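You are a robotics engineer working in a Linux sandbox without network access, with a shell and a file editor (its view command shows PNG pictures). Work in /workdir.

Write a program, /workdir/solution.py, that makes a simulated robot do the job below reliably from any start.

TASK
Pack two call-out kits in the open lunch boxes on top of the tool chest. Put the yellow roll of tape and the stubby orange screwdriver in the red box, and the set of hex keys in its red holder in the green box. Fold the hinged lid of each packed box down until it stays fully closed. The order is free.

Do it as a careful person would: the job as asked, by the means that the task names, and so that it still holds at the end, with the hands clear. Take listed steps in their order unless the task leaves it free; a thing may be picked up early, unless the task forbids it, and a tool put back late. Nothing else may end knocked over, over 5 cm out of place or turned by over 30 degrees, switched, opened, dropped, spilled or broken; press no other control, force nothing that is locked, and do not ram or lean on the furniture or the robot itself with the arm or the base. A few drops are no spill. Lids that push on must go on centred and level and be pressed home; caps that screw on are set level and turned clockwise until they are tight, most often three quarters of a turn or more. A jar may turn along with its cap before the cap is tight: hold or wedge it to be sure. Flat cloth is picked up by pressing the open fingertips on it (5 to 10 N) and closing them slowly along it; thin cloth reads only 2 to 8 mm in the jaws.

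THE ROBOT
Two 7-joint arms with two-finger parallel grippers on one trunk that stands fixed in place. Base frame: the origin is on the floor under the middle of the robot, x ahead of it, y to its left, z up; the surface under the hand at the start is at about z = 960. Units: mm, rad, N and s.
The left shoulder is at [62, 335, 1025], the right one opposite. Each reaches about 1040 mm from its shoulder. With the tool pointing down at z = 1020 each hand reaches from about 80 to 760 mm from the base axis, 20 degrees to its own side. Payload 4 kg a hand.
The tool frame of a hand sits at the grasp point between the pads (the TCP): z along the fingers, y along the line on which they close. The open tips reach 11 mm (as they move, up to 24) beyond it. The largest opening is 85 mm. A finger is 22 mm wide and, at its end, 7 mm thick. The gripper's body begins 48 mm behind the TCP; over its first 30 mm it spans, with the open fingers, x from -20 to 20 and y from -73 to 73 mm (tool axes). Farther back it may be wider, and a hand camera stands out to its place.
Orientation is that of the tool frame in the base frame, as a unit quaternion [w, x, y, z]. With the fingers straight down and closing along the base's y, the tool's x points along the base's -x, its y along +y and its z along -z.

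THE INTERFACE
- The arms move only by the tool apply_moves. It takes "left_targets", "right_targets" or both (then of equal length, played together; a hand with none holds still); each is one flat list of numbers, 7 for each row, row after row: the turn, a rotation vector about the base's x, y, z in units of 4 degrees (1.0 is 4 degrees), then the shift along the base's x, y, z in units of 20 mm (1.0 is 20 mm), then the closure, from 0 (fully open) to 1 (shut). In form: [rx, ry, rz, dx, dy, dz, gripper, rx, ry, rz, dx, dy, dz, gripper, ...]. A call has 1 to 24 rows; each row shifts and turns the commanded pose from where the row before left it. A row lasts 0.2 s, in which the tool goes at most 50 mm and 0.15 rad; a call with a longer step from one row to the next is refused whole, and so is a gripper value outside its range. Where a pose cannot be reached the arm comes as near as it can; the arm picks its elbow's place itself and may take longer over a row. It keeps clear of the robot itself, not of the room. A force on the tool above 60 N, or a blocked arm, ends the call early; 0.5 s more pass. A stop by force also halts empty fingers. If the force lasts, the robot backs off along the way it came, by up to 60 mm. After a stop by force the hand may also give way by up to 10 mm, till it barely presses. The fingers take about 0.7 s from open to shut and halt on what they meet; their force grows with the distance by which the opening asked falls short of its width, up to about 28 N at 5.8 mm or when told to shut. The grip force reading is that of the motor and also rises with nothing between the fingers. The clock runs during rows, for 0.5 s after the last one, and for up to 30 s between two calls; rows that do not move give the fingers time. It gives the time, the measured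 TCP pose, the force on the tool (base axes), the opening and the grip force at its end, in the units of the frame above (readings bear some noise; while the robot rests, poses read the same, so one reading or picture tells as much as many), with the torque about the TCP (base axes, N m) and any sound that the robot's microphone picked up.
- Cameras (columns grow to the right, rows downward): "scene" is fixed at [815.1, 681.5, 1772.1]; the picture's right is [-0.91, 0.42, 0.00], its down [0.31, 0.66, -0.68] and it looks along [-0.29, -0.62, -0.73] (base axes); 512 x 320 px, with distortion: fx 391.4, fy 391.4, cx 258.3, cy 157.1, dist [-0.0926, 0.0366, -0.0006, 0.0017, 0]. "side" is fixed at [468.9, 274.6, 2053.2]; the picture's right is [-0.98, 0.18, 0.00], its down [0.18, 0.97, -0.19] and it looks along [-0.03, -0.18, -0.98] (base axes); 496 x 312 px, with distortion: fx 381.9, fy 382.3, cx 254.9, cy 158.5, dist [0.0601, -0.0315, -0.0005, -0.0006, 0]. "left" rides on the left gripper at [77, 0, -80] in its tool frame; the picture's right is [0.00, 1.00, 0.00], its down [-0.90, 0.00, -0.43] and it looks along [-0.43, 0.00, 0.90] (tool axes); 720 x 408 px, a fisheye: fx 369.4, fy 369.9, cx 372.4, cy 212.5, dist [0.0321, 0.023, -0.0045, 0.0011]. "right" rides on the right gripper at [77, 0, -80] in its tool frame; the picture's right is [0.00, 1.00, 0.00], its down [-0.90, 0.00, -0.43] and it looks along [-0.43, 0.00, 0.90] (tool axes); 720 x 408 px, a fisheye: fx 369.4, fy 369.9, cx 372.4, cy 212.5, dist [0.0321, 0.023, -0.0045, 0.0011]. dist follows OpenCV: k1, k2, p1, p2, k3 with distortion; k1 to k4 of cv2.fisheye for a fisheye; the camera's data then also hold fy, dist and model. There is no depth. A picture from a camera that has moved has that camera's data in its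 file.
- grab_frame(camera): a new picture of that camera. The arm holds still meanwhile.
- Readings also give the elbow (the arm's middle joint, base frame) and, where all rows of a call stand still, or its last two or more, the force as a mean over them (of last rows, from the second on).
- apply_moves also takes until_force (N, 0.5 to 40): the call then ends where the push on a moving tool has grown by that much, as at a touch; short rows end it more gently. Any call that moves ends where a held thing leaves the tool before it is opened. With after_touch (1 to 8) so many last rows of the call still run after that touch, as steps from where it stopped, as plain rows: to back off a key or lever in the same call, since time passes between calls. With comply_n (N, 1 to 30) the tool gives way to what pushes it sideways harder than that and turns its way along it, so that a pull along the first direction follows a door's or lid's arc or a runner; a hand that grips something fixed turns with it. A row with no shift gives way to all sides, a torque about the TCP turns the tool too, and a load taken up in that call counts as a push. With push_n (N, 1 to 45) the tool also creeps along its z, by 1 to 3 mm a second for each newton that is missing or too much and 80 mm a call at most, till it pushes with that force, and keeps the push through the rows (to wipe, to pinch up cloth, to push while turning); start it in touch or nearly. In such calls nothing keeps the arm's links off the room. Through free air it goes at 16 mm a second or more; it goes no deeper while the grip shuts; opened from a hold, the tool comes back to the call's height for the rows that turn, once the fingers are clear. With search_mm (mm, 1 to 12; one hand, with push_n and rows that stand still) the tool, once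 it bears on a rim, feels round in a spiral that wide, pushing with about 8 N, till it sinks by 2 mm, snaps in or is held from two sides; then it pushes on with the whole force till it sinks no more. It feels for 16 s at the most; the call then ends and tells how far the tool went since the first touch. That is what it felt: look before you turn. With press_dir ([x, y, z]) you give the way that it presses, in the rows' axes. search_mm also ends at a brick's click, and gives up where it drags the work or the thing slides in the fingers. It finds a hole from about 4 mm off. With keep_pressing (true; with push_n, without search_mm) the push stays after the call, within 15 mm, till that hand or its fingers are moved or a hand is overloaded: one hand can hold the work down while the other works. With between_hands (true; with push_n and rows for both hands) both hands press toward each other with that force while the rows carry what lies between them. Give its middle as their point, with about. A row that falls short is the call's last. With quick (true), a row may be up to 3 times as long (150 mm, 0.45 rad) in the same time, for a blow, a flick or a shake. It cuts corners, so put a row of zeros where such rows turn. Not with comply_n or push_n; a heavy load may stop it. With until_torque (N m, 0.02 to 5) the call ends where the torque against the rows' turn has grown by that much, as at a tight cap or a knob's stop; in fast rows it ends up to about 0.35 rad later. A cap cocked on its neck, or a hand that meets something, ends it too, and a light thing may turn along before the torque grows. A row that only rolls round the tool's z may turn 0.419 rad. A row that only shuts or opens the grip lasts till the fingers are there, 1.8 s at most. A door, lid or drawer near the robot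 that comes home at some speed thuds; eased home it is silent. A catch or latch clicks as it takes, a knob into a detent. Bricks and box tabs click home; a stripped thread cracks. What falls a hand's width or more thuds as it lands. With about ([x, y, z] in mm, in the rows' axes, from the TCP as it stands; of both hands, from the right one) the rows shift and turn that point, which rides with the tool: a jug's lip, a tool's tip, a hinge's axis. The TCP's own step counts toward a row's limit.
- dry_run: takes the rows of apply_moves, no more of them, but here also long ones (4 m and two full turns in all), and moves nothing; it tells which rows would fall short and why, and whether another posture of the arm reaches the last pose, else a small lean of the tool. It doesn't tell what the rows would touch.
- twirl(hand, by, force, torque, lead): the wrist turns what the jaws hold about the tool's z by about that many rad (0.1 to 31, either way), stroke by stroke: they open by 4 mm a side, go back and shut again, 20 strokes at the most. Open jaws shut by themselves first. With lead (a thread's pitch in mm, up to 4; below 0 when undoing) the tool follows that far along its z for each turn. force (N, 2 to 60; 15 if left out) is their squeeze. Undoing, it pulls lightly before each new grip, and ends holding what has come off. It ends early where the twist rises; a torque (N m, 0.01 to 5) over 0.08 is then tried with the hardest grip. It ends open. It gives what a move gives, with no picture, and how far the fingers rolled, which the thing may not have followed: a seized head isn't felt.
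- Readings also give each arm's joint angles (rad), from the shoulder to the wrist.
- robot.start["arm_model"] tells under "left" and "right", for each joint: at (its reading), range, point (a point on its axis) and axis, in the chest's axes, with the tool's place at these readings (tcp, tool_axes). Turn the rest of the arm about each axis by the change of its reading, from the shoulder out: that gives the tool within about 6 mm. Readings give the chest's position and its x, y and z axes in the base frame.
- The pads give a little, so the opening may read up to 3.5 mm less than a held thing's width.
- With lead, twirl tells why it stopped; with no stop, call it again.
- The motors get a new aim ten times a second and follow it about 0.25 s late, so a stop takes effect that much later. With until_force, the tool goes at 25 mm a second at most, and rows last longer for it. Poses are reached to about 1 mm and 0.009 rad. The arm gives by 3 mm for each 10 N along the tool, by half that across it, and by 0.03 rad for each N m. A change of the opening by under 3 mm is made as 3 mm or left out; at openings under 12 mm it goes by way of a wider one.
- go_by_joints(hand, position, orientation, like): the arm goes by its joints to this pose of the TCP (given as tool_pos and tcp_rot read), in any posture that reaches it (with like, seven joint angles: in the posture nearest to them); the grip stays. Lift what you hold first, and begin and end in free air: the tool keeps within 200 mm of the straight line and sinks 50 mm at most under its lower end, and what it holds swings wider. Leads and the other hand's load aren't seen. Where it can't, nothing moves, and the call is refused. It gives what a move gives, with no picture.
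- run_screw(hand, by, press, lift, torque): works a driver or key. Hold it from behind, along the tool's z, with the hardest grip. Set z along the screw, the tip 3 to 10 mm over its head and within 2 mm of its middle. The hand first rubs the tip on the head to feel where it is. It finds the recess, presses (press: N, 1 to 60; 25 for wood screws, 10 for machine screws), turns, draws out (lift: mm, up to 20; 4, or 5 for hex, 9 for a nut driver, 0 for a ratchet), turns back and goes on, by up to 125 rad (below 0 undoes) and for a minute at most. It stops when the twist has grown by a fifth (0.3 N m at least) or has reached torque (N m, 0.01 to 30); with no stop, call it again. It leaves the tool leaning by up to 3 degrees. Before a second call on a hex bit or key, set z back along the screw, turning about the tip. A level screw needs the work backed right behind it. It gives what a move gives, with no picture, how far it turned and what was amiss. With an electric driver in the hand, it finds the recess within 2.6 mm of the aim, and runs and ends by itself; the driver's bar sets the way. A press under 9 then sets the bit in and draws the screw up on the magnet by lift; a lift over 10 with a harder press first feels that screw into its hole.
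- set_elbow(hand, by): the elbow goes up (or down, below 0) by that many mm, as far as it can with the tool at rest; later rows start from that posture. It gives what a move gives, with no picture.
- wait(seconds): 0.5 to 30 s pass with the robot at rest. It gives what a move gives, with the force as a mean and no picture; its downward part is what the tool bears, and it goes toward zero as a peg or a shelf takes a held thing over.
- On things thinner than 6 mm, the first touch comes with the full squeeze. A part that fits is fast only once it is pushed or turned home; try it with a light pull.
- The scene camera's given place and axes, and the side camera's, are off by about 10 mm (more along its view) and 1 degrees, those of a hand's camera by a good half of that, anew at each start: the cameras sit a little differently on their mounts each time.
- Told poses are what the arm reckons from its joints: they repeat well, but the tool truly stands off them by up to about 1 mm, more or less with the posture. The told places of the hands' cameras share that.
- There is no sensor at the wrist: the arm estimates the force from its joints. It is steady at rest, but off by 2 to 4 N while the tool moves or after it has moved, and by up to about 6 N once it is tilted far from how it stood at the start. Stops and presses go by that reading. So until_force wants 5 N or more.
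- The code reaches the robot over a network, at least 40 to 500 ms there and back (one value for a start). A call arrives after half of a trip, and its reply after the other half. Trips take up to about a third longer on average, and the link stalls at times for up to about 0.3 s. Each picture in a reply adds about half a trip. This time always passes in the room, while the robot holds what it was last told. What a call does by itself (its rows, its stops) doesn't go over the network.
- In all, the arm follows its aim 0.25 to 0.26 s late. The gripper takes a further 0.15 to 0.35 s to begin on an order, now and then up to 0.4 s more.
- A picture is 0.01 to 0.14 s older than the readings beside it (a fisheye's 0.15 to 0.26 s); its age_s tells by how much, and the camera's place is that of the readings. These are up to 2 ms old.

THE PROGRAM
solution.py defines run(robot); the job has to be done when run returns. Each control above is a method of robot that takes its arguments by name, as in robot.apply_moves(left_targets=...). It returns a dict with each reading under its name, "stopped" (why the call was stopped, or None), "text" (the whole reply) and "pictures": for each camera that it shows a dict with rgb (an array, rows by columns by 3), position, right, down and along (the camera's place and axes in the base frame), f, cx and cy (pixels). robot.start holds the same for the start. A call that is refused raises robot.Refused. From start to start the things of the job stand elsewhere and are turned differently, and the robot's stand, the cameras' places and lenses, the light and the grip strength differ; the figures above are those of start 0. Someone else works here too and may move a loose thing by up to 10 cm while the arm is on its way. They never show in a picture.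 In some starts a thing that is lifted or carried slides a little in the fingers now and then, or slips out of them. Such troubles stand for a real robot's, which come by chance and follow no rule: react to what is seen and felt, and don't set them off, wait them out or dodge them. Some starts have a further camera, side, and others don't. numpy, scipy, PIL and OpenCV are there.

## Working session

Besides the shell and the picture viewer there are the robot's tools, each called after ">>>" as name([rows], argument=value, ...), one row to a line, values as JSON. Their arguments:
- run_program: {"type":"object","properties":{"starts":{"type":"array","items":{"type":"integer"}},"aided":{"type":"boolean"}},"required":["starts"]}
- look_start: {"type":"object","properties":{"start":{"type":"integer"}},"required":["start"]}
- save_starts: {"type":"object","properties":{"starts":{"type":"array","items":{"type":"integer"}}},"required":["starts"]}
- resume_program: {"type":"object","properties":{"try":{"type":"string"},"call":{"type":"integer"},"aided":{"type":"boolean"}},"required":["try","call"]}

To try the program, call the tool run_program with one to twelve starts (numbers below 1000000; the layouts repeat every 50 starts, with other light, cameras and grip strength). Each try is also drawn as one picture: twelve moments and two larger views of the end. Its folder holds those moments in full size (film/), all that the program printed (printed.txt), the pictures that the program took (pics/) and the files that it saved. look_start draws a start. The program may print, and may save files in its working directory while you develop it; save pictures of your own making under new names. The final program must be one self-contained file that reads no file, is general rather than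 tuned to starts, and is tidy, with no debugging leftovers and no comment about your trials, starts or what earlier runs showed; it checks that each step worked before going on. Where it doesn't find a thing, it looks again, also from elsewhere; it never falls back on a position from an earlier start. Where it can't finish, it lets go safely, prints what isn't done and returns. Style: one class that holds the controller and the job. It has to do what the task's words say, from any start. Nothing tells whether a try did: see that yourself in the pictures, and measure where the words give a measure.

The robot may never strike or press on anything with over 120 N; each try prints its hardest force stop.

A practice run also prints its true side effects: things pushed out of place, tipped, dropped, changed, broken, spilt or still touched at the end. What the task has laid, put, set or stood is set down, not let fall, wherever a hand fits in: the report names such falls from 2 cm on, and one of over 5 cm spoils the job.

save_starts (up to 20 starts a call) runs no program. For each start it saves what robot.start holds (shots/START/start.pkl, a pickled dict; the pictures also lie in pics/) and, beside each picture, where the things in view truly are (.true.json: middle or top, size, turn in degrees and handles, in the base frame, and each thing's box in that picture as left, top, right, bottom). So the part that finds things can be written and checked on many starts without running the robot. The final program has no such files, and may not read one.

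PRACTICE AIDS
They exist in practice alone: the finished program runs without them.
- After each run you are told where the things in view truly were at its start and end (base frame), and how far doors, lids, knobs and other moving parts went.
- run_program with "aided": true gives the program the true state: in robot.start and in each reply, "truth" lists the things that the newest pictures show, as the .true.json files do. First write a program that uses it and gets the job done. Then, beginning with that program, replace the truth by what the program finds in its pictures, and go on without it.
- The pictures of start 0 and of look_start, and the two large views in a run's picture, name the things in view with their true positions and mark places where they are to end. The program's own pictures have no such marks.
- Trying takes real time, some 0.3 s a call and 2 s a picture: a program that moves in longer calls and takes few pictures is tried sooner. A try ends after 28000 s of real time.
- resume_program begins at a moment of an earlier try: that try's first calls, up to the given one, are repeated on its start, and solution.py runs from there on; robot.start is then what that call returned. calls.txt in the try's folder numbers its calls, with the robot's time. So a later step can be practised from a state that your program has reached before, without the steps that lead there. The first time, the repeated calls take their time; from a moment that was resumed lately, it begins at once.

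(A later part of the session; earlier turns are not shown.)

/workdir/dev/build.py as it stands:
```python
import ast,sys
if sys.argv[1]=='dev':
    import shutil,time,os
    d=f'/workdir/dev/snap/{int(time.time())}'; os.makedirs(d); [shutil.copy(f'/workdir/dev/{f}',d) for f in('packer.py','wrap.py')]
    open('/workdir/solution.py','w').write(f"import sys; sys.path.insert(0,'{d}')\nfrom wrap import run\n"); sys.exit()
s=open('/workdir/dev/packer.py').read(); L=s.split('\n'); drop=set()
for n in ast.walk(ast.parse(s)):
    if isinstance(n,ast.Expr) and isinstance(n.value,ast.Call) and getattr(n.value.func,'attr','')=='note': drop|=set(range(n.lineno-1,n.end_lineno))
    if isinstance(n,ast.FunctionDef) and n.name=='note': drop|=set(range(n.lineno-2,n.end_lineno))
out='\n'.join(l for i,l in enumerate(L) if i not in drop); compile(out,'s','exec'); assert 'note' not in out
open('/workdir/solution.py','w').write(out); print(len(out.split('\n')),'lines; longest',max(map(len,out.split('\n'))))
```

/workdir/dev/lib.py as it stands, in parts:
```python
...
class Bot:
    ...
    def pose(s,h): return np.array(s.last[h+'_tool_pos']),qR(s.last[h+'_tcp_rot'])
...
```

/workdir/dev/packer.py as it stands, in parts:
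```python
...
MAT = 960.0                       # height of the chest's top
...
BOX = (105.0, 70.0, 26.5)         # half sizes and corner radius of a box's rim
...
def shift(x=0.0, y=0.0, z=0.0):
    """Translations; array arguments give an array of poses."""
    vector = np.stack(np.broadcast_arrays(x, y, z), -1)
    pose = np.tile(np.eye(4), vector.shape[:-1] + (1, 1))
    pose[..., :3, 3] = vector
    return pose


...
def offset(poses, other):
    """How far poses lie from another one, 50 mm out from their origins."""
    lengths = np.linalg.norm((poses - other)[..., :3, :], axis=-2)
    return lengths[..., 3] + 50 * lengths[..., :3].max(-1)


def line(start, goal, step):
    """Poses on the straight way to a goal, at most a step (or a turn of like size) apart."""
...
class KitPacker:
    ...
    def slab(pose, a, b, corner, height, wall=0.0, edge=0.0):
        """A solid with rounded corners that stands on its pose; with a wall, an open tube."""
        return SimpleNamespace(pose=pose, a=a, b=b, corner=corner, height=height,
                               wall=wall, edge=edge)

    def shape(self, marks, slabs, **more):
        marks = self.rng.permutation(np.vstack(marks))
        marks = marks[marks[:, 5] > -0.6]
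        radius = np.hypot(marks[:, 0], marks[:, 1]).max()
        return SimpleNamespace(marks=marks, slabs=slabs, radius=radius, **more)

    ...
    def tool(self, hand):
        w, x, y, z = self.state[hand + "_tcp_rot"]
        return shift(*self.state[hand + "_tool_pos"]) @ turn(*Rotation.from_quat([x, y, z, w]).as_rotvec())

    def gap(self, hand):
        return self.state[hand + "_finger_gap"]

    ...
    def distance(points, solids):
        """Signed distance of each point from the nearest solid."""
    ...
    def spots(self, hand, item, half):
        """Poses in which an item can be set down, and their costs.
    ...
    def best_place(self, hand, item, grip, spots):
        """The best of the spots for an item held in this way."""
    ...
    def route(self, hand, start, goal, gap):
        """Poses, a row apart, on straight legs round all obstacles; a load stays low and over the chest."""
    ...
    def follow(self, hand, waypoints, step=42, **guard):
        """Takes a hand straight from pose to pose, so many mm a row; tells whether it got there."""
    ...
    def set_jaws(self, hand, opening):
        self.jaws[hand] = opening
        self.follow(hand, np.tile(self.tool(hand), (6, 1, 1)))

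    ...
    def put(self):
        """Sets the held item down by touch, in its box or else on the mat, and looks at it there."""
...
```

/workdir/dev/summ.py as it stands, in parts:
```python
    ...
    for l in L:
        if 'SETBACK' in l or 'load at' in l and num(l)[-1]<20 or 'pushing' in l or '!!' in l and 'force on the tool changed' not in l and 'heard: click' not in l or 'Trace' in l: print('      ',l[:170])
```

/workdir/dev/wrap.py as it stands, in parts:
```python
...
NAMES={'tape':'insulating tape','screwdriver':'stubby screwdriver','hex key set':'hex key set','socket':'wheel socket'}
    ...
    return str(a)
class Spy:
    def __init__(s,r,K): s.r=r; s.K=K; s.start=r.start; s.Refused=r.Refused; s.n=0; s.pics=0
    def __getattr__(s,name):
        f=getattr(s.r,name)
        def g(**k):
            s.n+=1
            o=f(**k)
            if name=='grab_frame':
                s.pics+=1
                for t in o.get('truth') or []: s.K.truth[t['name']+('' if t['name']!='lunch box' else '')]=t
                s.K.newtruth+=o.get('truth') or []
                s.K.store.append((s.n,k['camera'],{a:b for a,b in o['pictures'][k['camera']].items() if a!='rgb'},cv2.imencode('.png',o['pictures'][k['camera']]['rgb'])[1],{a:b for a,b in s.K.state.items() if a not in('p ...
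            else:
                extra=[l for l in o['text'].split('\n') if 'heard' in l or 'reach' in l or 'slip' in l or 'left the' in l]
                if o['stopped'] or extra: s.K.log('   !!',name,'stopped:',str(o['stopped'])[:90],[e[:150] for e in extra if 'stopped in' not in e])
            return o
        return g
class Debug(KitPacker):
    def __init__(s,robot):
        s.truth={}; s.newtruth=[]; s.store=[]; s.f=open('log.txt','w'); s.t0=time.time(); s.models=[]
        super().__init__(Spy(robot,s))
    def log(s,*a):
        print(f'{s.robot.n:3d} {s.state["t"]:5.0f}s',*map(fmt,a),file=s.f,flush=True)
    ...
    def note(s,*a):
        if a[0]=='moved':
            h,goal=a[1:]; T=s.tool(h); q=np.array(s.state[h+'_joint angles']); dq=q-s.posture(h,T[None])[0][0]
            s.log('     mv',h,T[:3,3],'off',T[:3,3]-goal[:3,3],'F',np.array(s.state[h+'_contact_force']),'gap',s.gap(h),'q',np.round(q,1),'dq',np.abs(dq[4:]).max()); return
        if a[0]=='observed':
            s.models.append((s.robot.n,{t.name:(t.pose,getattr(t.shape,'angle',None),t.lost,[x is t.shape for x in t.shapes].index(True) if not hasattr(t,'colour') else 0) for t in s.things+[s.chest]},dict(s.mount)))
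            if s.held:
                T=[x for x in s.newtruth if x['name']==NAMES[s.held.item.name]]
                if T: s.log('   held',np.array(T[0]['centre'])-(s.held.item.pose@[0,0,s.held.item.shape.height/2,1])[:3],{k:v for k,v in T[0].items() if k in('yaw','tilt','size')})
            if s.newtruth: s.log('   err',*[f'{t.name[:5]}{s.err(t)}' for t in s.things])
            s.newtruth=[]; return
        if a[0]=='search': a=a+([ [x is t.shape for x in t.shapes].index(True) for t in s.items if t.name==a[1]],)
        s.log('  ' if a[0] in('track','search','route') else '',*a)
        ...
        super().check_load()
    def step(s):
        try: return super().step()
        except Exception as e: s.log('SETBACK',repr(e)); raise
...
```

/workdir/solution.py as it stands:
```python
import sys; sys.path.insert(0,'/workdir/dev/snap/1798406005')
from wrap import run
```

>>> run_program(starts=[126,127,128,129,130,131,132,133,134], aided=true)

```text
start 126: the program ran to its end; ended at 339 s after 175 calls; force stops 0; side effects: none; picture: runs/020_start126/film.png
truly, at the start (base frame, mm): insulating tape middle [540.0, 337.0, 969.0], turned -85.0 degrees; lunch box middle [715.0, 269.0, 981.0], turned -32.0 degrees; stubby screwdriver middle [692.0, 90.0, 976.0], turned 75.0 degrees; lunch box lid middle [775.0, 364.0, 1070.0], turned to 105.0 degrees (shut 0.0, open 105.0); hex key set middle [448.0, -111.0, 974.0], turned 96.0 degrees; lunch box middle [710.0, -93.0, 981.0], turned 3.0 degrees; second lunch box lid middle [704.0, 19.0, 1070.0], turned to 105.0 degrees (shut 0.0, open 105.0); top tool chest drawer middle [511.0, 50.0, 872.0], slid to 0.0 (shut 0.0, open 375.0)
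truly, at the end (base frame, mm): insulating tape middle [759.0, 253.0, 973.0], turned 18.0 degrees; lunch box middle [715.0, 269.0, 981.0], turned -32.0 degrees; stubby screwdriver middle [675.0, 282.0, 980.0], turned -168.0 degrees; lunch box lid middle [714.0, 267.0, 1027.0], turned to -0.0 degrees (shut 0.0, open 105.0); hex key set middle [710.0, -93.0, 978.0], turned 3.0 degrees; lunch box middle [710.0, -93.0, 981.0], turned 3.0 degrees; second lunch box lid middle [710.0, -96.0, 1027.0], turned to -0.0 degrees (shut 0.0, open 105.0)
truly, parts that move: lunch box lid turns from 0 (shut) to 105 (open) degrees: 105 at the start, -0 to 105 on the way, -0 at the end; second lunch box lid turns from 0 (shut) to 105 (open) degrees: 105 at the start, -0 to 105 on the way, -0 at the end; top tool chest drawer slides from 0 (shut) to 375 (open) mm: 0 at the start, 0 to 0 on the way, 0 at the end; top left relay cabinet drawer slides from 0 (shut) to 125 (open) mm: 0 at the start, 0 to 0 on the way, 0 at the end; top second relay cabinet drawer slides from 0 (shut) to 125 (open) mm: 0 at the start, 0 to 0 on the way, 0 at the end; label printer lid turns from 0 (shut) to 92 (open) degrees: -0 at the start, -0 to -0 on the way, -0 at the end; shredder lid turns from 0 (shut) to 92 (open) degrees: -0 at the start, -0 to -0 on the way, -0 at the end
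Setback: the hex key set slipped out of the fingers.
Both kits are packed and shut.
shut [True, True] t 339.4

start 127: the program ran to its end; ended at 407 s after 210 calls; force stops 0; side effects: none; picture: runs/020_start127/film.png
truly, at the start (base frame, mm): insulating tape middle [534.0, 149.0, 969.0], turned 12.0 degrees; lunch box middle [740.0, 223.0, 981.0], turned -136.0 degrees; stubby screwdriver middle [537.0, 38.0, 976.0], turned 53.0 degrees; lunch box lid middle [818.0, 143.0, 1070.0], turned to 105.0 degrees (shut 0.0, open 105.0); hex key set middle [485.0, -172.0, 974.0], turned 56.0 degrees; lunch box middle [700.0, -197.0, 981.0], turned 180.0 degrees; second lunch box lid middle [700.0, -309.0, 1070.0], turned to 105.0 degrees (shut 0.0, open 105.0); top tool chest drawer middle [561.0, 50.0, 872.0], slid to 0.0 (shut 0.0, open 375.0)
truly, at the end (base frame, mm): insulating tape middle [779.0, 248.0, 973.0], turned -11.0 degrees; lunch box middle [740.0, 223.0, 981.0], turned -136.0 degrees; stubby screwdriver middle [700.0, 209.0, 980.0], turned 178.0 degrees; lunch box lid middle [739.0, 225.0, 1027.0], turned to -0.0 degrees (shut 0.0, open 105.0); hex key set middle [699.0, -197.0, 978.0], turned 0.0 degrees; lunch box middle [700.0, -197.0, 981.0], turned 180.0 degrees; second lunch box lid middle [700.0, -194.0, 1027.0], turned to -0.0 degrees (shut 0.0, open 105.0)
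truly, parts that move: lunch box lid turns from 0 (shut) to 105 (open) degrees: 105 at the start, -0 to 105 on the way, -0 at the end; second lunch box lid turns from 0 (shut) to 105 (open) degrees: 105 at the start, -0 to 105 on the way, -0 at the end; top tool chest drawer slides from 0 (shut) to 375 (open) mm: 0 at the start, 0 to 0 on the way, 0 at the end; top left relay cabinet drawer slides from 0 (shut) to 125 (open) mm: 0 at the start, 0 to 0 on the way, 0 at the end; shredder lid turns from 0 (shut) to 92 (open) degrees: -0 at the start, -0 to -0 on the way, -0 at the end; top second relay cabinet drawer slides from 0 (shut) to 125 (open) mm: 0 at the start, 0 to 0 on the way, 0 at the end; second second relay cabinet drawer slides from 0 (shut) to 125 (open) mm: 0 at the start, 0 to 0 on the way, 0 at the end; top third relay cabinet drawer slides from 0 (shut) to 125 (open) mm: 0 at the start, 0 to 0 on the way, 0 at the end
Setback: the screwdriver is not where it was.
Setback: the tape slipped out of the fingers.
Setback: the hex key set slipped out of the fingers.
Both kits are packed and shut.
shut [True, True] t 406.6

start 128: the program ran to its end; ended at 314 s after 160 calls; force stops 0; side effects: none; picture: runs/020_start128/film.png
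truly, at the start (base frame, mm): insulating tape middle [586.0, 196.0, 969.0], turned -82.0 degrees; lunch box middle [758.0, 192.0, 981.0], turned -164.0 degrees; stubby screwdriver middle [560.0, 101.0, 976.0], turned -151.0 degrees; lunch box lid middle [788.0, 84.0, 1070.0], turned to 105.0 degrees (shut 0.0, open 105.0); hex key set middle [507.0, -28.0, 974.0], turned -29.0 degrees; lunch box middle [629.0, -246.0, 981.0], turned -117.0 degrees; second lunch box lid middle [728.0, -297.0, 1070.0], turned to 105.0 degrees (shut 0.0, open 105.0); top tool chest drawer middle [561.0, -50.0, 872.0], slid to 0.0 (shut 0.0, open 375.0)
truly, at the end (base frame, mm): insulating tape middle [802.0, 195.0, 973.0], turned -141.0 degrees; lunch box middle [758.0, 192.0, 981.0], turned -164.0 degrees; stubby screwdriver middle [710.0, 187.0, 980.0], turned 150.0 degrees; lunch box lid middle [757.0, 195.0, 1027.0], turned to -0.0 degrees (shut 0.0, open 105.0); hex key set middle [631.0, -242.0, 978.0], turned 63.0 degrees; lunch box middle [629.0, -246.0, 981.0], turned -117.0 degrees; second lunch box lid middle [627.0, -245.0, 1027.0], turned to -0.0 degrees (shut 0.0, open 105.0)
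truly, parts that move: lunch box lid turns from 0 (shut) to 105 (open) degrees: 105 at the start, -0 to 105 on the way, -0 at the end; second lunch box lid turns from 0 (shut) to 105 (open) degrees: 105 at the start, -0 to 105 on the way, -0 at the end; top tool chest drawer slides from 0 (shut) to 375 (open) mm: 0 at the start, 0 to 0 on the way, 0 at the end; top left relay cabinet drawer slides from 0 (shut) to 125 (open) mm: 0 at the start, 0 to 0 on the way, 0 at the end; top second relay cabinet drawer slides from 0 (shut) to 125 (open) mm: 0 at the start, 0 to 0 on the way, 0 at the end; second second relay cabinet drawer slides from 0 (shut) to 125 (open) mm: 0 at the start, 0 to 0 on the way, 0 at the end; second left relay cabinet drawer slides from 0 (shut) to 125 (open) mm: 0 at the start, 0 to 0 on the way, 0 at the end; third left relay cabinet drawer slides from 0 (shut) to 125 (open) mm: 0 at the start, 0 to 0 on the way, 0 at the end
Both kits are packed and shut.
shut [True, True] t 313.6

start 129: the program ran to its end; ended at 274 s after 137 calls; force stops 0; side effects: none; picture: runs/020_start129/film.png
truly, at the start (base frame, mm): insulating tape middle [419.0, 80.0, 969.0], turned 18.0 degrees; lunch box middle [642.0, 213.0, 981.0], turned -124.0 degrees; stubby screwdriver middle [547.0, -19.0, 976.0], turned 34.0 degrees; lunch box lid middle [735.0, 151.0, 1070.0], turned to 105.0 degrees (shut 0.0, open 105.0); hex key set middle [512.0, -215.0, 974.0], turned 11.0 degrees; lunch box middle [717.0, -170.0, 981.0], turned 180.0 degrees; second lunch box lid middle [717.0, -282.0, 1070.0], turned to 105.0 degrees (shut 0.0, open 105.0); top tool chest drawer middle [511.0, 0.0, 872.0], slid to 0.0 (shut 0.0, open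 375.0)
truly, at the end (base frame, mm): insulating tape middle [626.0, 170.0, 973.0], turned 119.0 degrees; lunch box middle [642.0, 213.0, 981.0], turned -124.0 degrees; stubby screwdriver middle [675.0, 245.0, 980.0], turned 13.0 degrees; lunch box lid middle [640.0, 214.0, 1027.0], turned to -0.0 degrees (shut 0.0, open 105.0); hex key set middle [705.0, -171.0, 978.0], turned 0.0 degrees; lunch box middle [717.0, -170.0, 981.0], turned 180.0 degrees; second lunch box lid middle [717.0, -167.0, 1027.0], turned to -0.0 degrees (shut 0.0, open 105.0)
truly, parts that move: lunch box lid turns from 0 (shut) to 105 (open) degrees: 105 at the start, -0 to 105 on the way, -0 at the end; second lunch box lid turns from 0 (shut) to 105 (open) degrees: 105 at the start, -0 to 105 on the way, -0 at the end; top tool chest drawer slides from 0 (shut) to 375 (open) mm: 0 at the start, 0 to 0 on the way, 0 at the end; second tool chest drawer slides from 0 (shut) to 375 (open) mm: 0 at the start, 0 to 0 on the way, 0 at the end; top left relay cabinet drawer slides from 0 (shut) to 125 (open) mm: 0 at the start, 0 to 0 on the way, 0 at the end; third tool chest drawer slides from 0 (shut) to 375 (open) mm: 0 at the start, 0 to 0 on the way, 0 at the end; second left relay cabinet drawer slides from 0 (shut) to 125 (open) mm: 0 at the start, 0 to 0 on the way, 0 at the end; top second relay cabinet drawer slides from 0 (shut) to 125 (open) mm: 0 at the start, 0 to 0 on the way, 0 at the end
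Both kits are packed and shut.
shut [True, True] t 274.1

start 130: the program ran to its end; ended at 278 s after 139 calls; force stops 0; side effects: none; picture: runs/020_start130/film.png
truly, at the start (base frame, mm): insulating tape middle [381.0, 305.0, 969.0], turned 75.0 degrees; lunch box middle [671.0, 234.0, 981.0], turned -40.0 degrees; stubby screwdriver middle [388.0, 131.0, 976.0], turned -54.0 degrees; lunch box lid middle [743.0, 319.0, 1070.0], turned to 105.0 degrees (shut 0.0, open 105.0); hex key set middle [384.0, -131.0, 974.0], turned 126.0 degrees; lunch box middle [649.0, -192.0, 981.0], turned -3.0 degrees; second lunch box lid middle [655.0, -81.0, 1070.0], turned to 105.0 degrees (shut 0.0, open 105.0); top tool chest drawer middle [461.0, 50.0, 872.0], slid to 0.0 (shut 0.0, open 375.0); wheel socket middle [680.0, -42.0, 980.0], turned -90.0 degrees
truly, at the end (base frame, mm): insulating tape middle [640.0, 270.0, 973.0], turned -11.0 degrees; lunch box middle [671.0, 234.0, 981.0], turned -40.0 degrees; stubby screwdriver middle [711.0, 212.0, 980.0], turned 6.0 degrees; lunch box lid middle [669.0, 232.0, 1027.0], turned to -0.0 degrees (shut 0.0, open 105.0); hex key set middle [648.0, -195.0, 978.0], turned -3.0 degrees; lunch box middle [649.0, -192.0, 981.0], turned -3.0 degrees; second lunch box lid middle [649.0, -195.0, 1027.0], turned to -0.0 degrees (shut 0.0, open 105.0)
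truly, parts that move: lunch box lid turns from 0 (shut) to 105 (open) degrees: 105 at the start, -0 to 105 on the way, -0 at the end; second lunch box lid turns from 0 (shut) to 105 (open) degrees: 105 at the start, -0 to 105 on the way, -0 at the end; top tool chest drawer slides from 0 (shut) to 375 (open) mm: 0 at the start, 0 to 0 on the way, 0 at the end; top left relay cabinet drawer slides from 0 (shut) to 125 (open) mm: 0 at the start, 0 to 0 on the way, 0 at the end; top second relay cabinet drawer slides from 0 (shut) to 125 (open) mm: 0 at the start, 0 to 0 on the way, 0 at the end; label printer lid turns from 0 (shut) to 92 (open) degrees: -0 at the start, -0 to -0 on the way, -0 at the end; top third relay cabinet drawer slides from 0 (shut) to 125 (open) mm: 0 at the start, 0 to 0 on the way, 0 at the end; shredder lid turns from 0 (shut) to 92 (open) degrees: -0 at the start, -0 to -0 on the way, -0 at the end
Both kits are packed and shut.
shut [True, True] t 278.3

start 131: the program ran to its end; ended at 300 s after 140 calls; force stops 0; side effects: none; picture: runs/020_start131/film.png
truly, at the start (base frame, mm): insulating tape middle [625.0, 201.0, 969.0], turned -91.0 degrees; lunch box middle [773.0, 192.0, 981.0], turned -111.0 degrees; stubby screwdriver middle [482.0, 184.0, 976.0], turned 36.0 degrees; lunch box lid middle [877.0, 151.0, 1070.0], turned to 105.0 degrees (shut 0.0, open 105.0); hex key set middle [494.0, -110.0, 974.0], turned -84.0 degrees; lunch box middle [700.0, -166.0, 981.0], turned -32.0 degrees; second lunch box lid middle [759.0, -71.0, 1070.0], turned to 105.0 degrees (shut 0.0, open 105.0)
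truly, at the end (base frame, mm): insulating tape middle [797.0, 231.0, 973.0], turned -37.0 degrees; lunch box middle [773.0, 192.0, 981.0], turned -111.0 degrees; stubby screwdriver middle [755.0, 153.0, 980.0], turned -170.0 degrees; lunch box lid middle [771.0, 193.0, 1027.0], turned to -0.0 degrees (shut 0.0, open 105.0); hex key set middle [690.0, -160.0, 978.0], turned 163.0 degrees; lunch box middle [700.0, -166.0, 981.0], turned -32.0 degrees; second lunch box lid middle [699.0, -168.0, 1027.0], turned to -0.0 degrees (shut 0.0, open 105.0)
truly, parts that move: lunch box lid turns from 0 (shut) to 105 (open) degrees: 105 at the start, -0 to 105 on the way, -0 at the end; second lunch box lid turns from 0 (shut) to 105 (open) degrees: 105 at the start, -0 to 105 on the way, -0 at the end; top tool chest drawer slides from 0 (shut) to 375 (open) mm: 0 at the start, 0 to 0 on the way, 0 at the end; second tool chest drawer slides from 0 (shut) to 375 (open) mm: 0 at the start, 0 to 0 on the way, 0 at the end; third tool chest drawer slides from 0 (shut) to 375 (open) mm: 0 at the start, 0 to 0 on the way, 0 at the end; fourth tool chest drawer slides from 0 (shut) to 375 (open) mm: 0 at the start, 0 to 0 on the way, 0 at the end; top left relay cabinet drawer slides from 0 (shut) to 125 (open) mm: 0 at the start, 0 to 0 on the way, 0 at the end; second left relay cabinet drawer slides from 0 (shut) to 125 (open) mm: 0 at the start, 0 to 0 on the way, 0 at the end
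Both kits are packed and shut.
shut [True, True] t 299.7

start 132: the program ran to its end; ended at 303 s after 156 calls; force stops 0; side effects: none; picture: runs/020_start132/film.png
truly, at the start (base frame, mm): insulating tape middle [483.0, 225.0, 969.0], turned 16.0 degrees; lunch box middle [688.0, 192.0, 981.0], turned -165.0 degrees; stubby screwdriver middle [485.0, -29.0, 976.0], turned -4.0 degrees; lunch box lid middle [718.0, 84.0, 1070.0], turned to 105.0 degrees (shut 0.0, open 105.0); hex key set middle [439.0, -180.0, 974.0], turned 101.0 degrees; lunch box middle [598.0, -210.0, 981.0], turned -92.0 degrees; second lunch box lid middle [710.0, -213.0, 1070.0], turned to 105.0 degrees (shut 0.0, open 105.0); top tool chest drawer middle [511.0, 0.0, 872.0], slid to 0.0 (shut 0.0, open 375.0)
truly, at the end (base frame, mm): insulating tape middle [644.0, 179.0, 973.0], turned 31.0 degrees; lunch box middle [689.0, 192.0, 981.0], turned -165.0 degrees; stubby screwdriver middle [733.0, 198.0, 980.0], turned -30.0 degrees; lunch box lid middle [688.0, 194.0, 1027.0], turned to -0.0 degrees (shut 0.0, open 105.0); hex key set middle [599.0, -210.0, 978.0], turned 89.0 degrees; lunch box middle [598.0, -210.0, 981.0], turned -92.0 degrees; second lunch box lid middle [595.0, -210.0, 1027.0], turned to -0.0 degrees (shut 0.0, open 105.0)
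truly, parts that move: lunch box lid turns from 0 (shut) to 105 (open) degrees: 105 at the start, -0 to 105 on the way, -0 at the end; second lunch box lid turns from 0 (shut) to 105 (open) degrees: 105 at the start, -0 to 105 on the way, -0 at the end; top tool chest drawer slides from 0 (shut) to 375 (open) mm: 0 at the start, 0 to 0 on the way, 0 at the end; second tool chest drawer slides from 0 (shut) to 375 (open) mm: 0 at the start, 0 to 0 on the way, 0 at the end; top left relay cabinet drawer slides from 0 (shut) to 125 (open) mm: 0 at the start, 0 to 0 on the way, 0 at the end; second left relay cabinet drawer slides from 0 (shut) to 125 (open) mm: 0 at the start, 0 to 0 on the way, 0 at the end; top second relay cabinet drawer slides from 0 (shut) to 125 (open) mm: 0 at the start, 0 to 0 on the way, 0 at the end; second second relay cabinet drawer slides from 0 (shut) to 125 (open) mm: 0 at the start, 0 to 0 on the way, 0 at the end
Setback: the hex key set slipped out of the fingers.
Both kits are packed and shut.
shut [True, True] t 302.9

start 133: the program ran to its end; ended at 268 s after 137 calls; force stops 0; side effects: none; picture: runs/020_start133/film.png
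truly, at the start (base frame, mm): insulating tape middle [421.0, 13.0, 969.0], turned 96.0 degrees; lunch box middle [619.0, 223.0, 981.0], turned 27.0 degrees; stubby screwdriver middle [522.0, 15.0, 976.0], turned -107.0 degrees; lunch box lid middle [568.0, 323.0, 1070.0], turned to 105.0 degrees (shut 0.0, open 105.0); hex key set middle [428.0, -95.0, 974.0], turned 20.0 degrees; lunch box middle [609.0, -194.0, 981.0], turned -114.0 degrees; second lunch box lid middle [711.0, -239.0, 1070.0], turned to 105.0 degrees (shut 0.0, open 105.0); top tool chest drawer middle [461.0, 0.0, 872.0], slid to 0.0 (shut 0.0, open 375.0)
truly, at the end (base frame, mm): insulating tape middle [663.0, 233.0, 973.0], turned 79.0 degrees; lunch box middle [619.0, 223.0, 981.0], turned 27.0 degrees; stubby screwdriver middle [573.0, 212.0, 980.0], turned 159.0 degrees; lunch box lid middle [621.0, 220.0, 1027.0], turned to -0.0 degrees (shut 0.0, open 105.0); hex key set middle [609.0, -191.0, 978.0], turned 66.0 degrees; lunch box middle [609.0, -194.0, 981.0], turned -114.0 degrees; second lunch box lid middle [607.0, -193.0, 1027.0], turned to -0.0 degrees (shut 0.0, open 105.0)
truly, parts that move: lunch box lid turns from 0 (shut) to 105 (open) degrees: 105 at the start, -0 to 105 on the way, -0 at the end; second lunch box lid turns from 0 (shut) to 105 (open) degrees: 105 at the start, -0 to 105 on the way, -0 at the end; top tool chest drawer slides from 0 (shut) to 375 (open) mm: 0 at the start, 0 to 0 on the way, 0 at the end; top second relay cabinet drawer slides from 0 (shut) to 125 (open) mm: 0 at the start, 0 to 0 on the way, 0 at the end; label printer lid turns from 0 (shut) to 92 (open) degrees: -0 at the start, -0 to -0 on the way, -0 at the end; top left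 relay cabinet drawer slides from 0 (shut) to 125 (open) mm: 0 at the start, 0 to 0 on the way, 0 at the end; second left relay cabinet drawer slides from 0 (shut) to 125 (open) mm: 0 at the start, 0 to 0 on the way, 0 at the end; shredder lid turns from 0 (shut) to 92 (open) degrees: -0 at the start, -0 to -0 on the way, -0 at the end
Both kits are packed and shut.
shut [True, True] t 268.0

start 134: the program ran to its end; ended at 435 s after 189 calls; force stops 0; side effects: none; picture: runs/020_start134/film.png
truly, at the start (base frame, mm): insulating tape middle [487.0, 212.0, 969.0], turned 153.0 degrees; lunch box middle [656.0, 210.0, 981.0], turned 110.0 degrees; stubby screwdriver middle [441.0, 50.0, 976.0], turned 54.0 degrees; lunch box lid middle [551.0, 171.0, 1070.0], turned to 105.0 degrees (shut 0.0, open 105.0); hex key set middle [449.0, -264.0, 974.0], turned -114.0 degrees; lunch box middle [634.0, -103.0, 981.0], turned -171.0 degrees; second lunch box lid middle [652.0, -214.0, 1070.0], turned to 105.0 degrees (shut 0.0, open 105.0); top tool chest drawer middle [511.0, 0.0, 872.0], slid to 0.0 (shut 0.0, open 375.0)
truly, at the end (base frame, mm): insulating tape middle [662.0, 164.0, 973.0], turned 28.0 degrees; lunch box middle [656.0, 210.0, 981.0], turned 110.0 degrees; stubby screwdriver middle [633.0, 257.0, 980.0], turned 155.0 degrees; lunch box lid middle [659.0, 211.0, 1027.0], turned to -0.0 degrees (shut 0.0, open 105.0); hex key set middle [634.0, -104.0, 978.0], turned -171.0 degrees; lunch box middle [634.0, -103.0, 981.0], turned -171.0 degrees; second lunch box lid middle [634.0, -100.0, 1027.0], turned to -0.0 degrees (shut 0.0, open 105.0)
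truly, parts that move: lunch box lid turns from 0 (shut) to 105 (open) degrees: 105 at the start, -0 to 105 on the way, -0 at the end; second lunch box lid turns from 0 (shut) to 105 (open) degrees: 105 at the start, -0 to 105 on the way, -0 at the end; top tool chest drawer slides from 0 (shut) to 375 (open) mm: 0 at the start, 0 to 0 on the way, 0 at the end; top left relay cabinet drawer slides from 0 (shut) to 125 (open) mm: 0 at the start, 0 to 0 on the way, 0 at the end; second tool chest drawer slides from 0 (shut) to 375 (open) mm: 0 at the start, 0 to 0 on the way, 0 at the end; second left relay cabinet drawer slides from 0 (shut) to 125 (open) mm: 0 at the start, 0 to 0 on the way, 0 at the end; top second relay cabinet drawer slides from 0 (shut) to 125 (open) mm: 0 at the start, 0 to 0 on the way, 0 at the end
Setback: the hex key set is not where it was.
Setback: the hex key set slipped out of the fingers.
Both kits are packed and shut.
shut [True, True] t 434.9
```

```bash
cd /workdir/dev; python3 summ.py 020 | cut -c1-260; for r in 020_start126 020_start127 020_start134 020_start132 020_start128; do echo $r; grep -E "search|picking|SETB|pushing|gripped" ../runs/$r/log.txt | tail -n +7 | cut -c1-150; done
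```

```text
020_start126 first [0.82, 0.97, 0.86, 0.88, 0.85, 0.64] srch 8 cost [0.7, 0.7, 1.6, 1.9] fold [1.36, 1.63] held [3.7, 0.9, 2.3] [1.0, 0.0, 11.0] touch ['4.61', '1.30', '2.95'] press ['1.78T', '1.98T'] room 18.83  shut [True, True] pic
        34    78s    !! apply_moves stopped: stopped in row 8 (right hand): the held thing left the tool; the commanded pose is now the []
        35    82s SETBACK RuntimeError('the hex key set slipped out of the fingers')
020_start127 first [0.91, 0.89, 0.99, 0.93, 0.85, 0.9] srch 10 cost [0.8, 1.2, 2.4, 3.0, 3.2, 4.0] fold [0.94, 1.79] held [0.4, 1.2, 1.1] [0.0, 0.0, 8.0] touch ['1.70', '0.74', '2.57'] press ['1.78T', '1.88T'] room 23.03  shut [True, True] pic
        31    74s SETBACK RuntimeError('the screwdriver is not where it was')
        49   105s    !! apply_moves stopped: stopped in row 5 (left hand): the held thing left the tool; the commanded pose is now the  []
        49   107s    load at [ 641.   195.  1031.2] gap 8.50
        50   108s SETBACK RuntimeError('the tape slipped out of the fingers')
        84   167s    !! apply_moves stopped: stopped in row 5 (right hand): the held thing left the tool; the commanded pose is now the []
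        84   169s    load at [ 485.5 -171.8 1000.4] gap 0.00
        85   170s SETBACK RuntimeError('the hex key set slipped out of the fingers')
020_start128 first [0.92, 0.96, 0.92, 0.92, 0.84, 0.93] srch 8 cost [0.6, 1.1, 2.0] fold [2.07, 1.18] held [4.5, 0.8, 0.3] [1.0, 1.0, 1.0] touch ['6.00', '1.51', '1.00'] press ['1.03T', '1.68T'] room 22.63  shut [True, True] pic
020_start129 first [0.91, 0.96, 0.98, 0.93, 0.65, 0.91] srch 6 cost [0.5, 0.9, 3.2] fold [0.98, 1.7] held [1.0, 0.7, 0.7] [0.0, 0.0, 0.0] touch ['0.74', '0.74', '1.30'] press ['0.58T', '1.23T'] room 23.64  shut [True, True] pic
020_start130 first [0.89, 0.93, 0.88, 0.92, 0.81, 0.72] srch 6 cost [1.5, 3.0, 3.1] fold [1.18, 1.54] held [1.9, 1.0, 1.3] [0.0, 3.0, 18.0] touch ['0.54', '2.15', '1.00'] press ['0.83T', '0.53T'] room 23.16  shut [True, True] pic
020_start131 first [0.86, 0.95, 0.88, 0.9, 0.8, 0.87] srch 6 cost [0.9, 1.6, 5.3] fold [1.27, 2.69] held [2.0, 1.1, 2.2] [0.0, 1.0, 9.0] touch ['3.24', '0.72', '2.55'] press ['1.97T', '1.88T'] room 18.77  shut [True, True] pic
020_start132 first [0.92, 0.92, 0.93, 0.91, 0.86, 0.91] srch 7 cost [1.0, 1.1, 1.1, 1.4] fold [2.62, 1.06] held [1.3, 1.2, 0.5] [7.0, 0.0, 0.0] touch ['1.34', '3.10', '0.78'] press ['1.40T', '0.98T'] room 20.95  shut [True, True] pic
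        59   124s    !! apply_moves stopped: stopped in row 8 (right hand): the held thing left the tool; the commanded pose is now the []
        59   126s    load at [ 438.6 -180.6 1025. ] gap 13.90
        60   128s SETBACK RuntimeError('the hex key set slipped out of the fingers')
020_start133 first [0.92, 0.95, 0.97, 0.93, 0.85, 0.87] srch 6 cost [0.4, 0.7, 1.0] fold [2.39, 0.8] held [3.0, 1.3, 1.1] [0.0, 1.0, 1.0] touch ['3.80', '0.74', '2.04'] press ['0.83T', '2.33T'] room 22.49  shut [True, True] pic
020_start134 first [0.91, 0.95, 0.97, 0.9, 0.79, 0.9] srch 9 cost [0.9, 2.2, 2.9, 4.4, 0.5] fold [0.79, 0.89] held [0.2, 0.8, 4.2] [8.0, 0.0, 0.0] touch ['2.27', '1.60', '4.74'] press ['1.68T', '2.08T'] room 7.4  shut [True, True] pic
        27    75s SETBACK RuntimeError('the hex key set is not where it was')
       120   283s    !! apply_moves stopped: stopped in row 7 (right hand): the held thing left the tool; the commanded pose is now the []
       121   286s SETBACK RuntimeError('the hex key set slipped out of the fingers')
020_start126
 21    45s  picking hex key set right 0 0.42 0.27 20.00 0.00 0.00 68 [ 0.  0. 70.]
 33    78s  gripped hex key set 36.00
 35    82s SETBACK RuntimeError('the hex key set slipped out of the fingers')
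 39    84s    search hex key set 0 0 None [0]
 58   118s    search hex key set 0.94 1.00 [ 449.4 -111.3  960. ] [0]
 58   118s  picking hex key set right 0 0.41 0.27 20.00 0.00 0.00 68 [ 0.  0. 70.]
 70   142s  gripped hex key set 36.00
103   205s  picking tape left 1 0.90 0.66 20.00 0.00 0.00 85.00 [ 0.  0. 70.]
115   226s  gripped tape 61.60
128   249s  picking screwdriver left 0 1.33 0.58 20.00 -9.00 -21.00 68 [-3.8 25.8 65. ]
140   271s  gripped screwdriver 34.10
020_start127
 21    45s  picking screwdriver left 1 0.37 0.48 20.00 0.00 -29.00 68 [ 0.  0. 70.]
 31    74s    search screwdriver 0.97 1.00 [484.9  -4.4 960. ] [0]
 31    74s SETBACK RuntimeError('the screwdriver is not where it was')
 35    78s  picking tape left -1 0.51 0.65 20.00 0.00 0.00 85.00 [ 0.  0. 70.]
 47   103s  gripped tape 60.50
 50   108s SETBACK RuntimeError('the tape slipped out of the fingers')
 53   109s    search tape 0.95 0.24 [603.  168.7 960. ] [0]
 72   145s    search tape 0.98 1.00 [602.5 169.7 960. ] [0]
 72   145s  picking hex key set right 0 2.21 0.23 10.00 0.00 0.00 54 [ 0.  0. 70.]
 83   167s  gripped hex key set 36.10
 85   170s SETBACK RuntimeError('the hex key set slipped out of the fingers')
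 89   173s    search hex key set 0.93 0.64 [ 483.4 -174.6  960. ] [0]
 89   173s  picking tape left -1 2.35 0.64 20.00 0.00 0.00 85.00 [-20.8 -11.9  65.8]
101   197s  gripped tape 61.60
114   218s  picking hex key set right 0 2.95 0.23 10.00 0.00 0.00 54 [ 0.  0. 70.]
126   241s  gripped hex key set 36.10
160   306s  picking screwdriver left 0 3.20 0.80 10.00 9.00 -21.00 68 [16.2  1.1 68.1]
173   330s  gripped screwdriver 36.30
020_start134
 21    51s  picking hex key set right 0 0.67 0.22 10.00 0.00 0.00 68 [ 0.  0. 70.]
 27    75s    search hex key set 0.97 0.89 [ 514.6 -221.9  960. ] [0]
 27    75s SETBACK RuntimeError('the hex key set is not where it was')
 31    79s  picking screwdriver left 1 1.70 0.46 10.00 9.00 -21.00 68 [15.9  3.5 68.1]
 44   111s  gripped screwdriver 36.50
 58   141s  picking tape left 0 1.70 1.20 -20.00 0.00 0.00 85.00 [-20.7 -12.   65.8]
 70   171s  gripped tape 62.10
106   257s  picking hex key set right 0 3.97 0.45 36.00 9.00 0.00 68 [-24.1 -34.5  55.9]
118   280s  gripped hex key set 38.00
121   286s SETBACK RuntimeError('the hex key set slipped out of the fingers')
124   288s    search hex key set 0.84 0.31 [ 467.9 -208.9  960. ] [0]
143   328s    search hex key set 0.93 1.00 [ 468.4 -205.7  960. ] [0]
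143   328s  picking hex key set right 0 0.25 0.22 10.00 0.00 0.00 68 [ 0.  0. 70.]
155   355s  gripped hex key set 36.00
020_start132
 21    45s  picking screwdriver left -1 0.22 0.77 10.00 0.00 -21.00 68 [ 0.  0. 70.]
 33    78s  gripped screwdriver 35.60
 46   101s  picking hex key set right 0 0.79 0.33 0.00 0.00 0.00 54 [ 0.  0. 70.]
 58   124s  gripped hex key set 36.00
 60   128s SETBACK RuntimeError('the hex key set slipped out of the fingers')
 64   130s    search hex key set 0.94 0.72 [ 437.6 -187.   960. ] [0]
 64   130s  picking hex key set right 0 0.80 0.33 0.00 0.00 0.00 54 [ 0.  0. 70.]
 75   147s  gripped hex key set 36.00
109   212s  picking tape left 0 0.33 1.02 0.00 0.00 0.00 85.00 [ 0.  0. 70.]
120   230s  gripped tape 60.10
020_start128
 21    45s  picking hex key set right 0 0.28 0.29 0.00 0.00 0.00 68 [ 0.  0. 70.]
 32    73s  gripped hex key set 36.10
 59   123s    search socket 0.44 1.00 [ 458.8 -242.2  960. ] []
 79   161s    search socket 0.93 1.00 [811.5 -49.7 960. ] []
 88   181s  picking screwdriver left 1 0.55 0.54 20.00 0.00 -25.00 68 [ 0.  0. 70.]
100   203s  gripped screwdriver 35.60
113   223s  picking tape left 0 0.54 1.47 20.00 0.00 0.00 85.00 [ 0.  0. 70.]
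124   240s  gripped tape 61.30
```

```bash
cd /workdir/dev; cat ed.py; python3 - <<'E'
s=open('wrap.py').read()
s=s.replace("""    def step(s):
""","""    def put(s):
        h=s.held
        if STAGE and h.item.name not in s.staged and h.half is not None:
            s.staged.add(h.item.name); item=h.item; rng=np.random.default_rng(int(time.time()*1000)%2**31)
            place=s.best_place(h.hand,item,h.grip,s.spots(h.hand,item,h.half))
            path=s.route(h.hand,s.tool(h.hand),shift(*place.way)@place.pose@h.grip,s.gap(h.hand))
            fine=np.vstack([line(a,b,3) for a,b in zip(path,path[1:])])
            at=(fine@np.linalg.inv(h.grip))[:,:3,3]*(1,1,0)+(0,0,MAT+20)
            d=s.distance(at,[(item.box.pose,s.slab(shift(z=-200),*BOX,400))])
            want=rng.uniform(-22,22); k=int(np.argmax(d<want))
            keep=[p for p in path if np.argmin(offset(fine,p))<k]+[fine[k]]
            s.follow(h.hand,keep); s.log('STAGE drop',item.name,want,item.pose[:3,3])
            s.held=None; s.set_jaws(h.hand,min(85,item.shape.width+12)); s.set_jaws(h.hand,0)
            item.pose,item.lost,item.dropped=None,True,True; s.told=item
            raise RuntimeError('staged drop of '+item.name)
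        super().put()
    def step(s):
""")
s=s.replace("class Spy:","STAGE=False\nclass Spy:").replace("s.models=[]\n","s.models=[]; s.staged=set(); s.told=None\n")
s=s.replace("            if s.newtruth: s.log('   err'","""            if s.told:
                T=[x for x in s.newtruth if x['name']==NAMES[s.told.name]]
                if T: s.log('LANDED',s.told.name,np.array(T[-1]['centre']),'yaw',T[-1]['yaw'],'tilt',T[-1].get('tilt'),'local',(np.linalg.inv(s.told.box.pose)@np.r_[T[-1]['centre'],1])[:3]); s.told=None
            if s.newtruth: s.log('   err'""")
open('wrap.py','w').write(s)
s=open('build.py').read()
s=s.replace("if sys.argv[1]=='dev':","if sys.argv[1] in('dev','stage'):").replace("""from wrap import run\\n")""","""import wrap; wrap.STAGE={sys.argv[1]=='stage'}\\nfrom wrap import run\\n")""")
open('build.py','w').write(s)
s=open('summ.py').read()
s=s.replace("if 'SETBACK' in l or","if 'SETBACK' in l and 'staged' not in l or 'LANDED' in l or 'STAGE' in l or")
open('summ.py','w').write(s)
E
python3 build.py stage; cat ../solution.py
```

```text
class Ed:
    def __init__(s,f='/workdir/dev/packer.py'): s.f=f; s.s=open(f).read()
    def rep(s,a,b,n=1):
        assert s.s.count(a)==n,(s.s.count(a),a)
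        s.s=s.s.replace(a,b)
    def block(s,first,nxt,new):
        i=s.s.index(first); j=s.s.index(nxt,i) if nxt else len(s.s)
        s.s=s.s[:i]+new+s.s[j:]
    def save(s): open(s.f,'w').write(s.s)
import sys; sys.path.insert(0,'/workdir/dev/snap/1798409745')
import wrap; wrap.STAGE=True
from wrap import run
```

>>> run_program(starts=[208,209,213,225], aided=true)

```text
start 208: the program ran to its end; ended at 693 s after 360 calls; force stops 0; side effects: insulating tape was dropped, not set down; insulating tape was let fall 6 cm into its place; picture: runs/021_start208/film.png
truly, at the start (base frame, mm): insulating tape middle [444.0, 97.0, 969.0], turned 169.0 degrees; lunch box middle [671.0, 280.0, 981.0], turned 157.0 degrees; stubby screwdriver middle [680.0, 18.0, 976.0], turned -163.0 degrees; lunch box lid middle [627.0, 177.0, 1070.0], turned to 105.0 degrees (shut 0.0, open 105.0); hex key set middle [502.0, -210.0, 974.0], turned -145.0 degrees; lunch box middle [721.0, -147.0, 981.0], turned -1.0 degrees; second lunch box lid middle [724.0, -35.0, 1070.0], turned to 105.0 degrees (shut 0.0, open 105.0); top tool chest drawer middle [511.0, 50.0, 872.0], slid to 0.0 (shut 0.0, open 375.0)
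truly, at the end (base frame, mm): insulating tape middle [626.0, 289.0, 973.0], turned -96.0 degrees; lunch box middle [671.0, 280.0, 981.0], turned 157.0 degrees; stubby screwdriver middle [689.0, 273.0, 978.0], turned 121.0 degrees; lunch box lid middle [672.0, 283.0, 1027.0], turned to -0.0 degrees (shut 0.0, open 105.0); hex key set middle [691.0, -147.0, 978.0], turned 180.0 degrees; lunch box middle [723.0, -146.0, 981.0], turned 0.0 degrees; second lunch box lid middle [723.0, -149.0, 1027.0], turned to -0.0 degrees (shut 0.0, open 105.0)
truly, parts that move: lunch box lid turns from 0 (shut) to 105 (open) degrees: 105 at the start, -0 to 105 on the way, -0 at the end; second lunch box lid turns from 0 (shut) to 105 (open) degrees: 105 at the start, -0 to 105 on the way, -0 at the end; top tool chest drawer slides from 0 (shut) to 375 (open) mm: 0 at the start, 0 to 0 on the way, 0 at the end; top left relay cabinet drawer slides from 0 (shut) to 125 (open) mm: 0 at the start, 0 to 0 on the way, 0 at the end; second left relay cabinet drawer slides from 0 (shut) to 125 (open) mm: 0 at the start, 0 to 0 on the way, 0 at the end; top second relay cabinet drawer slides from 0 (shut) to 125 (open) mm: 0 at the start, 0 to 0 on the way, 0 at the end; third left relay cabinet drawer slides from 0 (shut) to 125 (open) mm: 0 at the start, 0 to 0 on the way, 0 at the end; second second relay cabinet drawer slides from 0 (shut) to 125 (open) mm: 0 at the start, 0 to 0 on the way, 0 at the end
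Setback: staged drop of hex key set.
Setback: staged drop of tape.
Setback: staged drop of screwdriver.
Both kits are packed and shut.
shut [True, True] t 693.0

start 209: the program ran to its end; ended at 478 s after 227 calls; force stops 0; side effects: none; picture: runs/021_start209/film.png
truly, at the start (base frame, mm): insulating tape middle [526.0, 184.0, 969.0], turned 66.0 degrees; lunch box middle [774.0, 216.0, 981.0], turned -6.0 degrees; stubby screwdriver middle [765.0, -7.0, 976.0], turned 159.0 degrees; lunch box lid middle [786.0, 327.0, 1070.0], turned to 105.0 degrees (shut 0.0, open 105.0); hex key set middle [504.0, -124.0, 974.0], turned 113.0 degrees; lunch box middle [736.0, -196.0, 981.0], turned 121.0 degrees; second lunch box lid middle [640.0, -254.0, 1070.0], turned to 105.0 degrees (shut 0.0, open 105.0)
truly, at the end (base frame, mm): insulating tape middle [599.0, 243.0, 990.0], turned -70.0 degrees; lunch box middle [772.0, 215.0, 981.0], turned -7.0 degrees; stubby screwdriver middle [727.0, 230.0, 973.0], turned 129.0 degrees; lunch box lid middle [786.0, 326.0, 1070.0], turned to 105.0 degrees (shut 0.0, open 105.0); hex key set middle [751.0, -200.0, 978.0], turned 135.0 degrees; lunch box middle [738.0, -199.0, 981.0], turned 120.0 degrees; second lunch box lid middle [740.0, -198.0, 1027.0], turned to -0.0 degrees (shut 0.0, open 105.0)
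truly, parts that move: lunch box lid turns from 0 (shut) to 105 (open) degrees: 105 at the start, 105 to 105 on the way, 105 at the end; second lunch box lid turns from 0 (shut) to 105 (open) degrees: 105 at the start, -0 to 105 on the way, -0 at the end; top tool chest drawer slides from 0 (shut) to 375 (open) mm: 0 at the start, 0 to 0 on the way, 0 at the end; top left relay cabinet drawer slides from 0 (shut) to 125 (open) mm: 0 at the start, 0 to 0 on the way, 0 at the end; second left relay cabinet drawer slides from 0 (shut) to 125 (open) mm: 0 at the start, 0 to 0 on the way, 0 at the end; top second relay cabinet drawer slides from 0 (shut) to 125 (open) mm: 0 at the start, 0 to 0 on the way, 0 at the end; second second relay cabinet drawer slides from 0 (shut) to 125 (open) mm: 0 at the start, 0 to 0 on the way, 0 at the end; label printer lid turns from 0 (shut) to 92 (open) degrees: -0 at the start, -0 to -0 on the way, -0 at the end
Setback: staged drop of hex key set.
Setback: staged drop of screwdriver.
Setback: staged drop of tape.
Setback: the tape is not where it was.
Not done: the tape is not in the red box; the red box is not shut.
shut [False, True] t 478.2

start 213: the program ran to its end; ended at 356 s after 190 calls; force stops 0; side effects: none; picture: runs/021_start213/film.png
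truly, at the start (base frame, mm): insulating tape middle [401.0, 185.0, 969.0], turned -166.0 degrees; lunch box middle [680.0, 260.0, 981.0], turned -105.0 degrees; stubby screwdriver middle [481.0, 193.0, 976.0], turned 89.0 degrees; lunch box lid middle [788.0, 231.0, 1070.0], turned to 105.0 degrees (shut 0.0, open 105.0); hex key set middle [429.0, 44.0, 974.0], turned 84.0 degrees; lunch box middle [539.0, -152.0, 981.0], turned 167.0 degrees; second lunch box lid middle [513.0, -261.0, 1070.0], turned to 105.0 degrees (shut 0.0, open 105.0); top tool chest drawer middle [461.0, 50.0, 872.0], slid to 0.0 (shut 0.0, open 375.0)
truly, at the end (base frame, mm): insulating tape middle [689.0, 203.0, 973.0], turned -105.0 degrees; lunch box middle [688.0, 251.0, 981.0], turned -102.0 degrees; stubby screwdriver middle [583.0, 264.0, 996.0], turned 171.0 degrees; lunch box lid middle [798.0, 229.0, 1070.0], turned to 105.0 degrees (shut 0.0, open 105.0); hex key set middle [539.0, -153.0, 978.0], turned -14.0 degrees; lunch box middle [539.0, -152.0, 981.0], turned 167.0 degrees; second lunch box lid middle [540.0, -150.0, 1027.0], turned to -0.0 degrees (shut 0.0, open 105.0)
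truly, parts that move: lunch box lid turns from 0 (shut) to 105 (open) degrees: 105 at the start, 105 to 105 on the way, 105 at the end; second lunch box lid turns from 0 (shut) to 105 (open) degrees: 105 at the start, -0 to 105 on the way, -0 at the end; top tool chest drawer slides from 0 (shut) to 375 (open) mm: 0 at the start, 0 to 0 on the way, 0 at the end; top left relay cabinet drawer slides from 0 (shut) to 125 (open) mm: 0 at the start, 0 to 0 on the way, 0 at the end; second left relay cabinet drawer slides from 0 (shut) to 125 (open) mm: 0 at the start, 0 to 0 on the way, 0 at the end; top second relay cabinet drawer slides from 0 (shut) to 125 (open) mm: 0 at the start, 0 to 0 on the way, 0 at the end; third left relay cabinet drawer slides from 0 (shut) to 125 (open) mm: 0 at the start, 0 to 0 on the way, 0 at the end; second second relay cabinet drawer slides from 0 (shut) to 125 (open) mm: 0 at the start, 0 to 0 on the way, 0 at the end
Setback: staged drop of hex key set.
Setback: staged drop of tape.
Setback: staged drop of screwdriver.
Setback: the left hand did not get where it was sent.
Not done: the screwdriver is not in the red box; the red box is not shut.
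shut [False, True] t 355.9

start 225: the program ran to its end; ended at 508 s after 250 calls; force stops 0; side effects: none; picture: runs/021_start225/film.png
truly, at the start (base frame, mm): insulating tape middle [451.0, 159.0, 969.0], turned -52.0 degrees; lunch box middle [718.0, 99.0, 981.0], turned -26.0 degrees; stubby screwdriver middle [507.0, -81.0, 976.0], turned 29.0 degrees; lunch box lid middle [766.0, 200.0, 1070.0], turned to 105.0 degrees (shut 0.0, open 105.0); hex key set middle [454.0, -220.0, 974.0], turned 105.0 degrees; lunch box middle [620.0, -271.0, 981.0], turned -3.0 degrees; second lunch box lid middle [627.0, -160.0, 1070.0], turned to 105.0 degrees (shut 0.0, open 105.0); top tool chest drawer middle [511.0, -50.0, 872.0], slid to 0.0 (shut 0.0, open 375.0)
truly, at the end (base frame, mm): insulating tape middle [670.0, 110.0, 973.0], turned 98.0 degrees; lunch box middle [718.0, 99.0, 981.0], turned -26.0 degrees; stubby screwdriver middle [764.0, 97.0, 973.0], turned 5.0 degrees; lunch box lid middle [717.0, 96.0, 1027.0], turned to -0.0 degrees (shut 0.0, open 105.0); hex key set middle [634.0, -268.0, 978.0], turned -1.0 degrees; lunch box middle [637.0, -269.0, 981.0], turned -1.0 degrees; second lunch box lid middle [637.0, -271.0, 1027.0], turned to -0.0 degrees (shut 0.0, open 105.0)
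truly, parts that move: lunch box lid turns from 0 (shut) to 105 (open) degrees: 105 at the start, -0 to 105 on the way, -0 at the end; second lunch box lid turns from 0 (shut) to 105 (open) degrees: 105 at the start, -0 to 105 on the way, -0 at the end; top tool chest drawer slides from 0 (shut) to 375 (open) mm: 0 at the start, 0 to 0 on the way, 0 at the end; top left relay cabinet drawer slides from 0 (shut) to 125 (open) mm: 0 at the start, 0 to 0 on the way, 0 at the end; shredder lid turns from 0 (shut) to 92 (open) degrees: -0 at the start, -0 to -0 on the way, -0 at the end; second left relay cabinet drawer slides from 0 (shut) to 125 (open) mm: 0 at the start, 0 to 0 on the way, 0 at the end; top second relay cabinet drawer slides from 0 (shut) to 125 (open) mm: 0 at the start, 0 to 0 on the way, 0 at the end; third left relay cabinet drawer slides from 0 (shut) to 125 (open) mm: 0 at the start, 0 to 0 on the way, 0 at the end
Setback: staged drop of hex key set.
Setback: the tape is not where it was.
Setback: staged drop of tape.
Setback: staged drop of screwdriver.
Setback: the hex key set is not where it was.
Both kits are packed and shut.
shut [True, True] t 507.9
```

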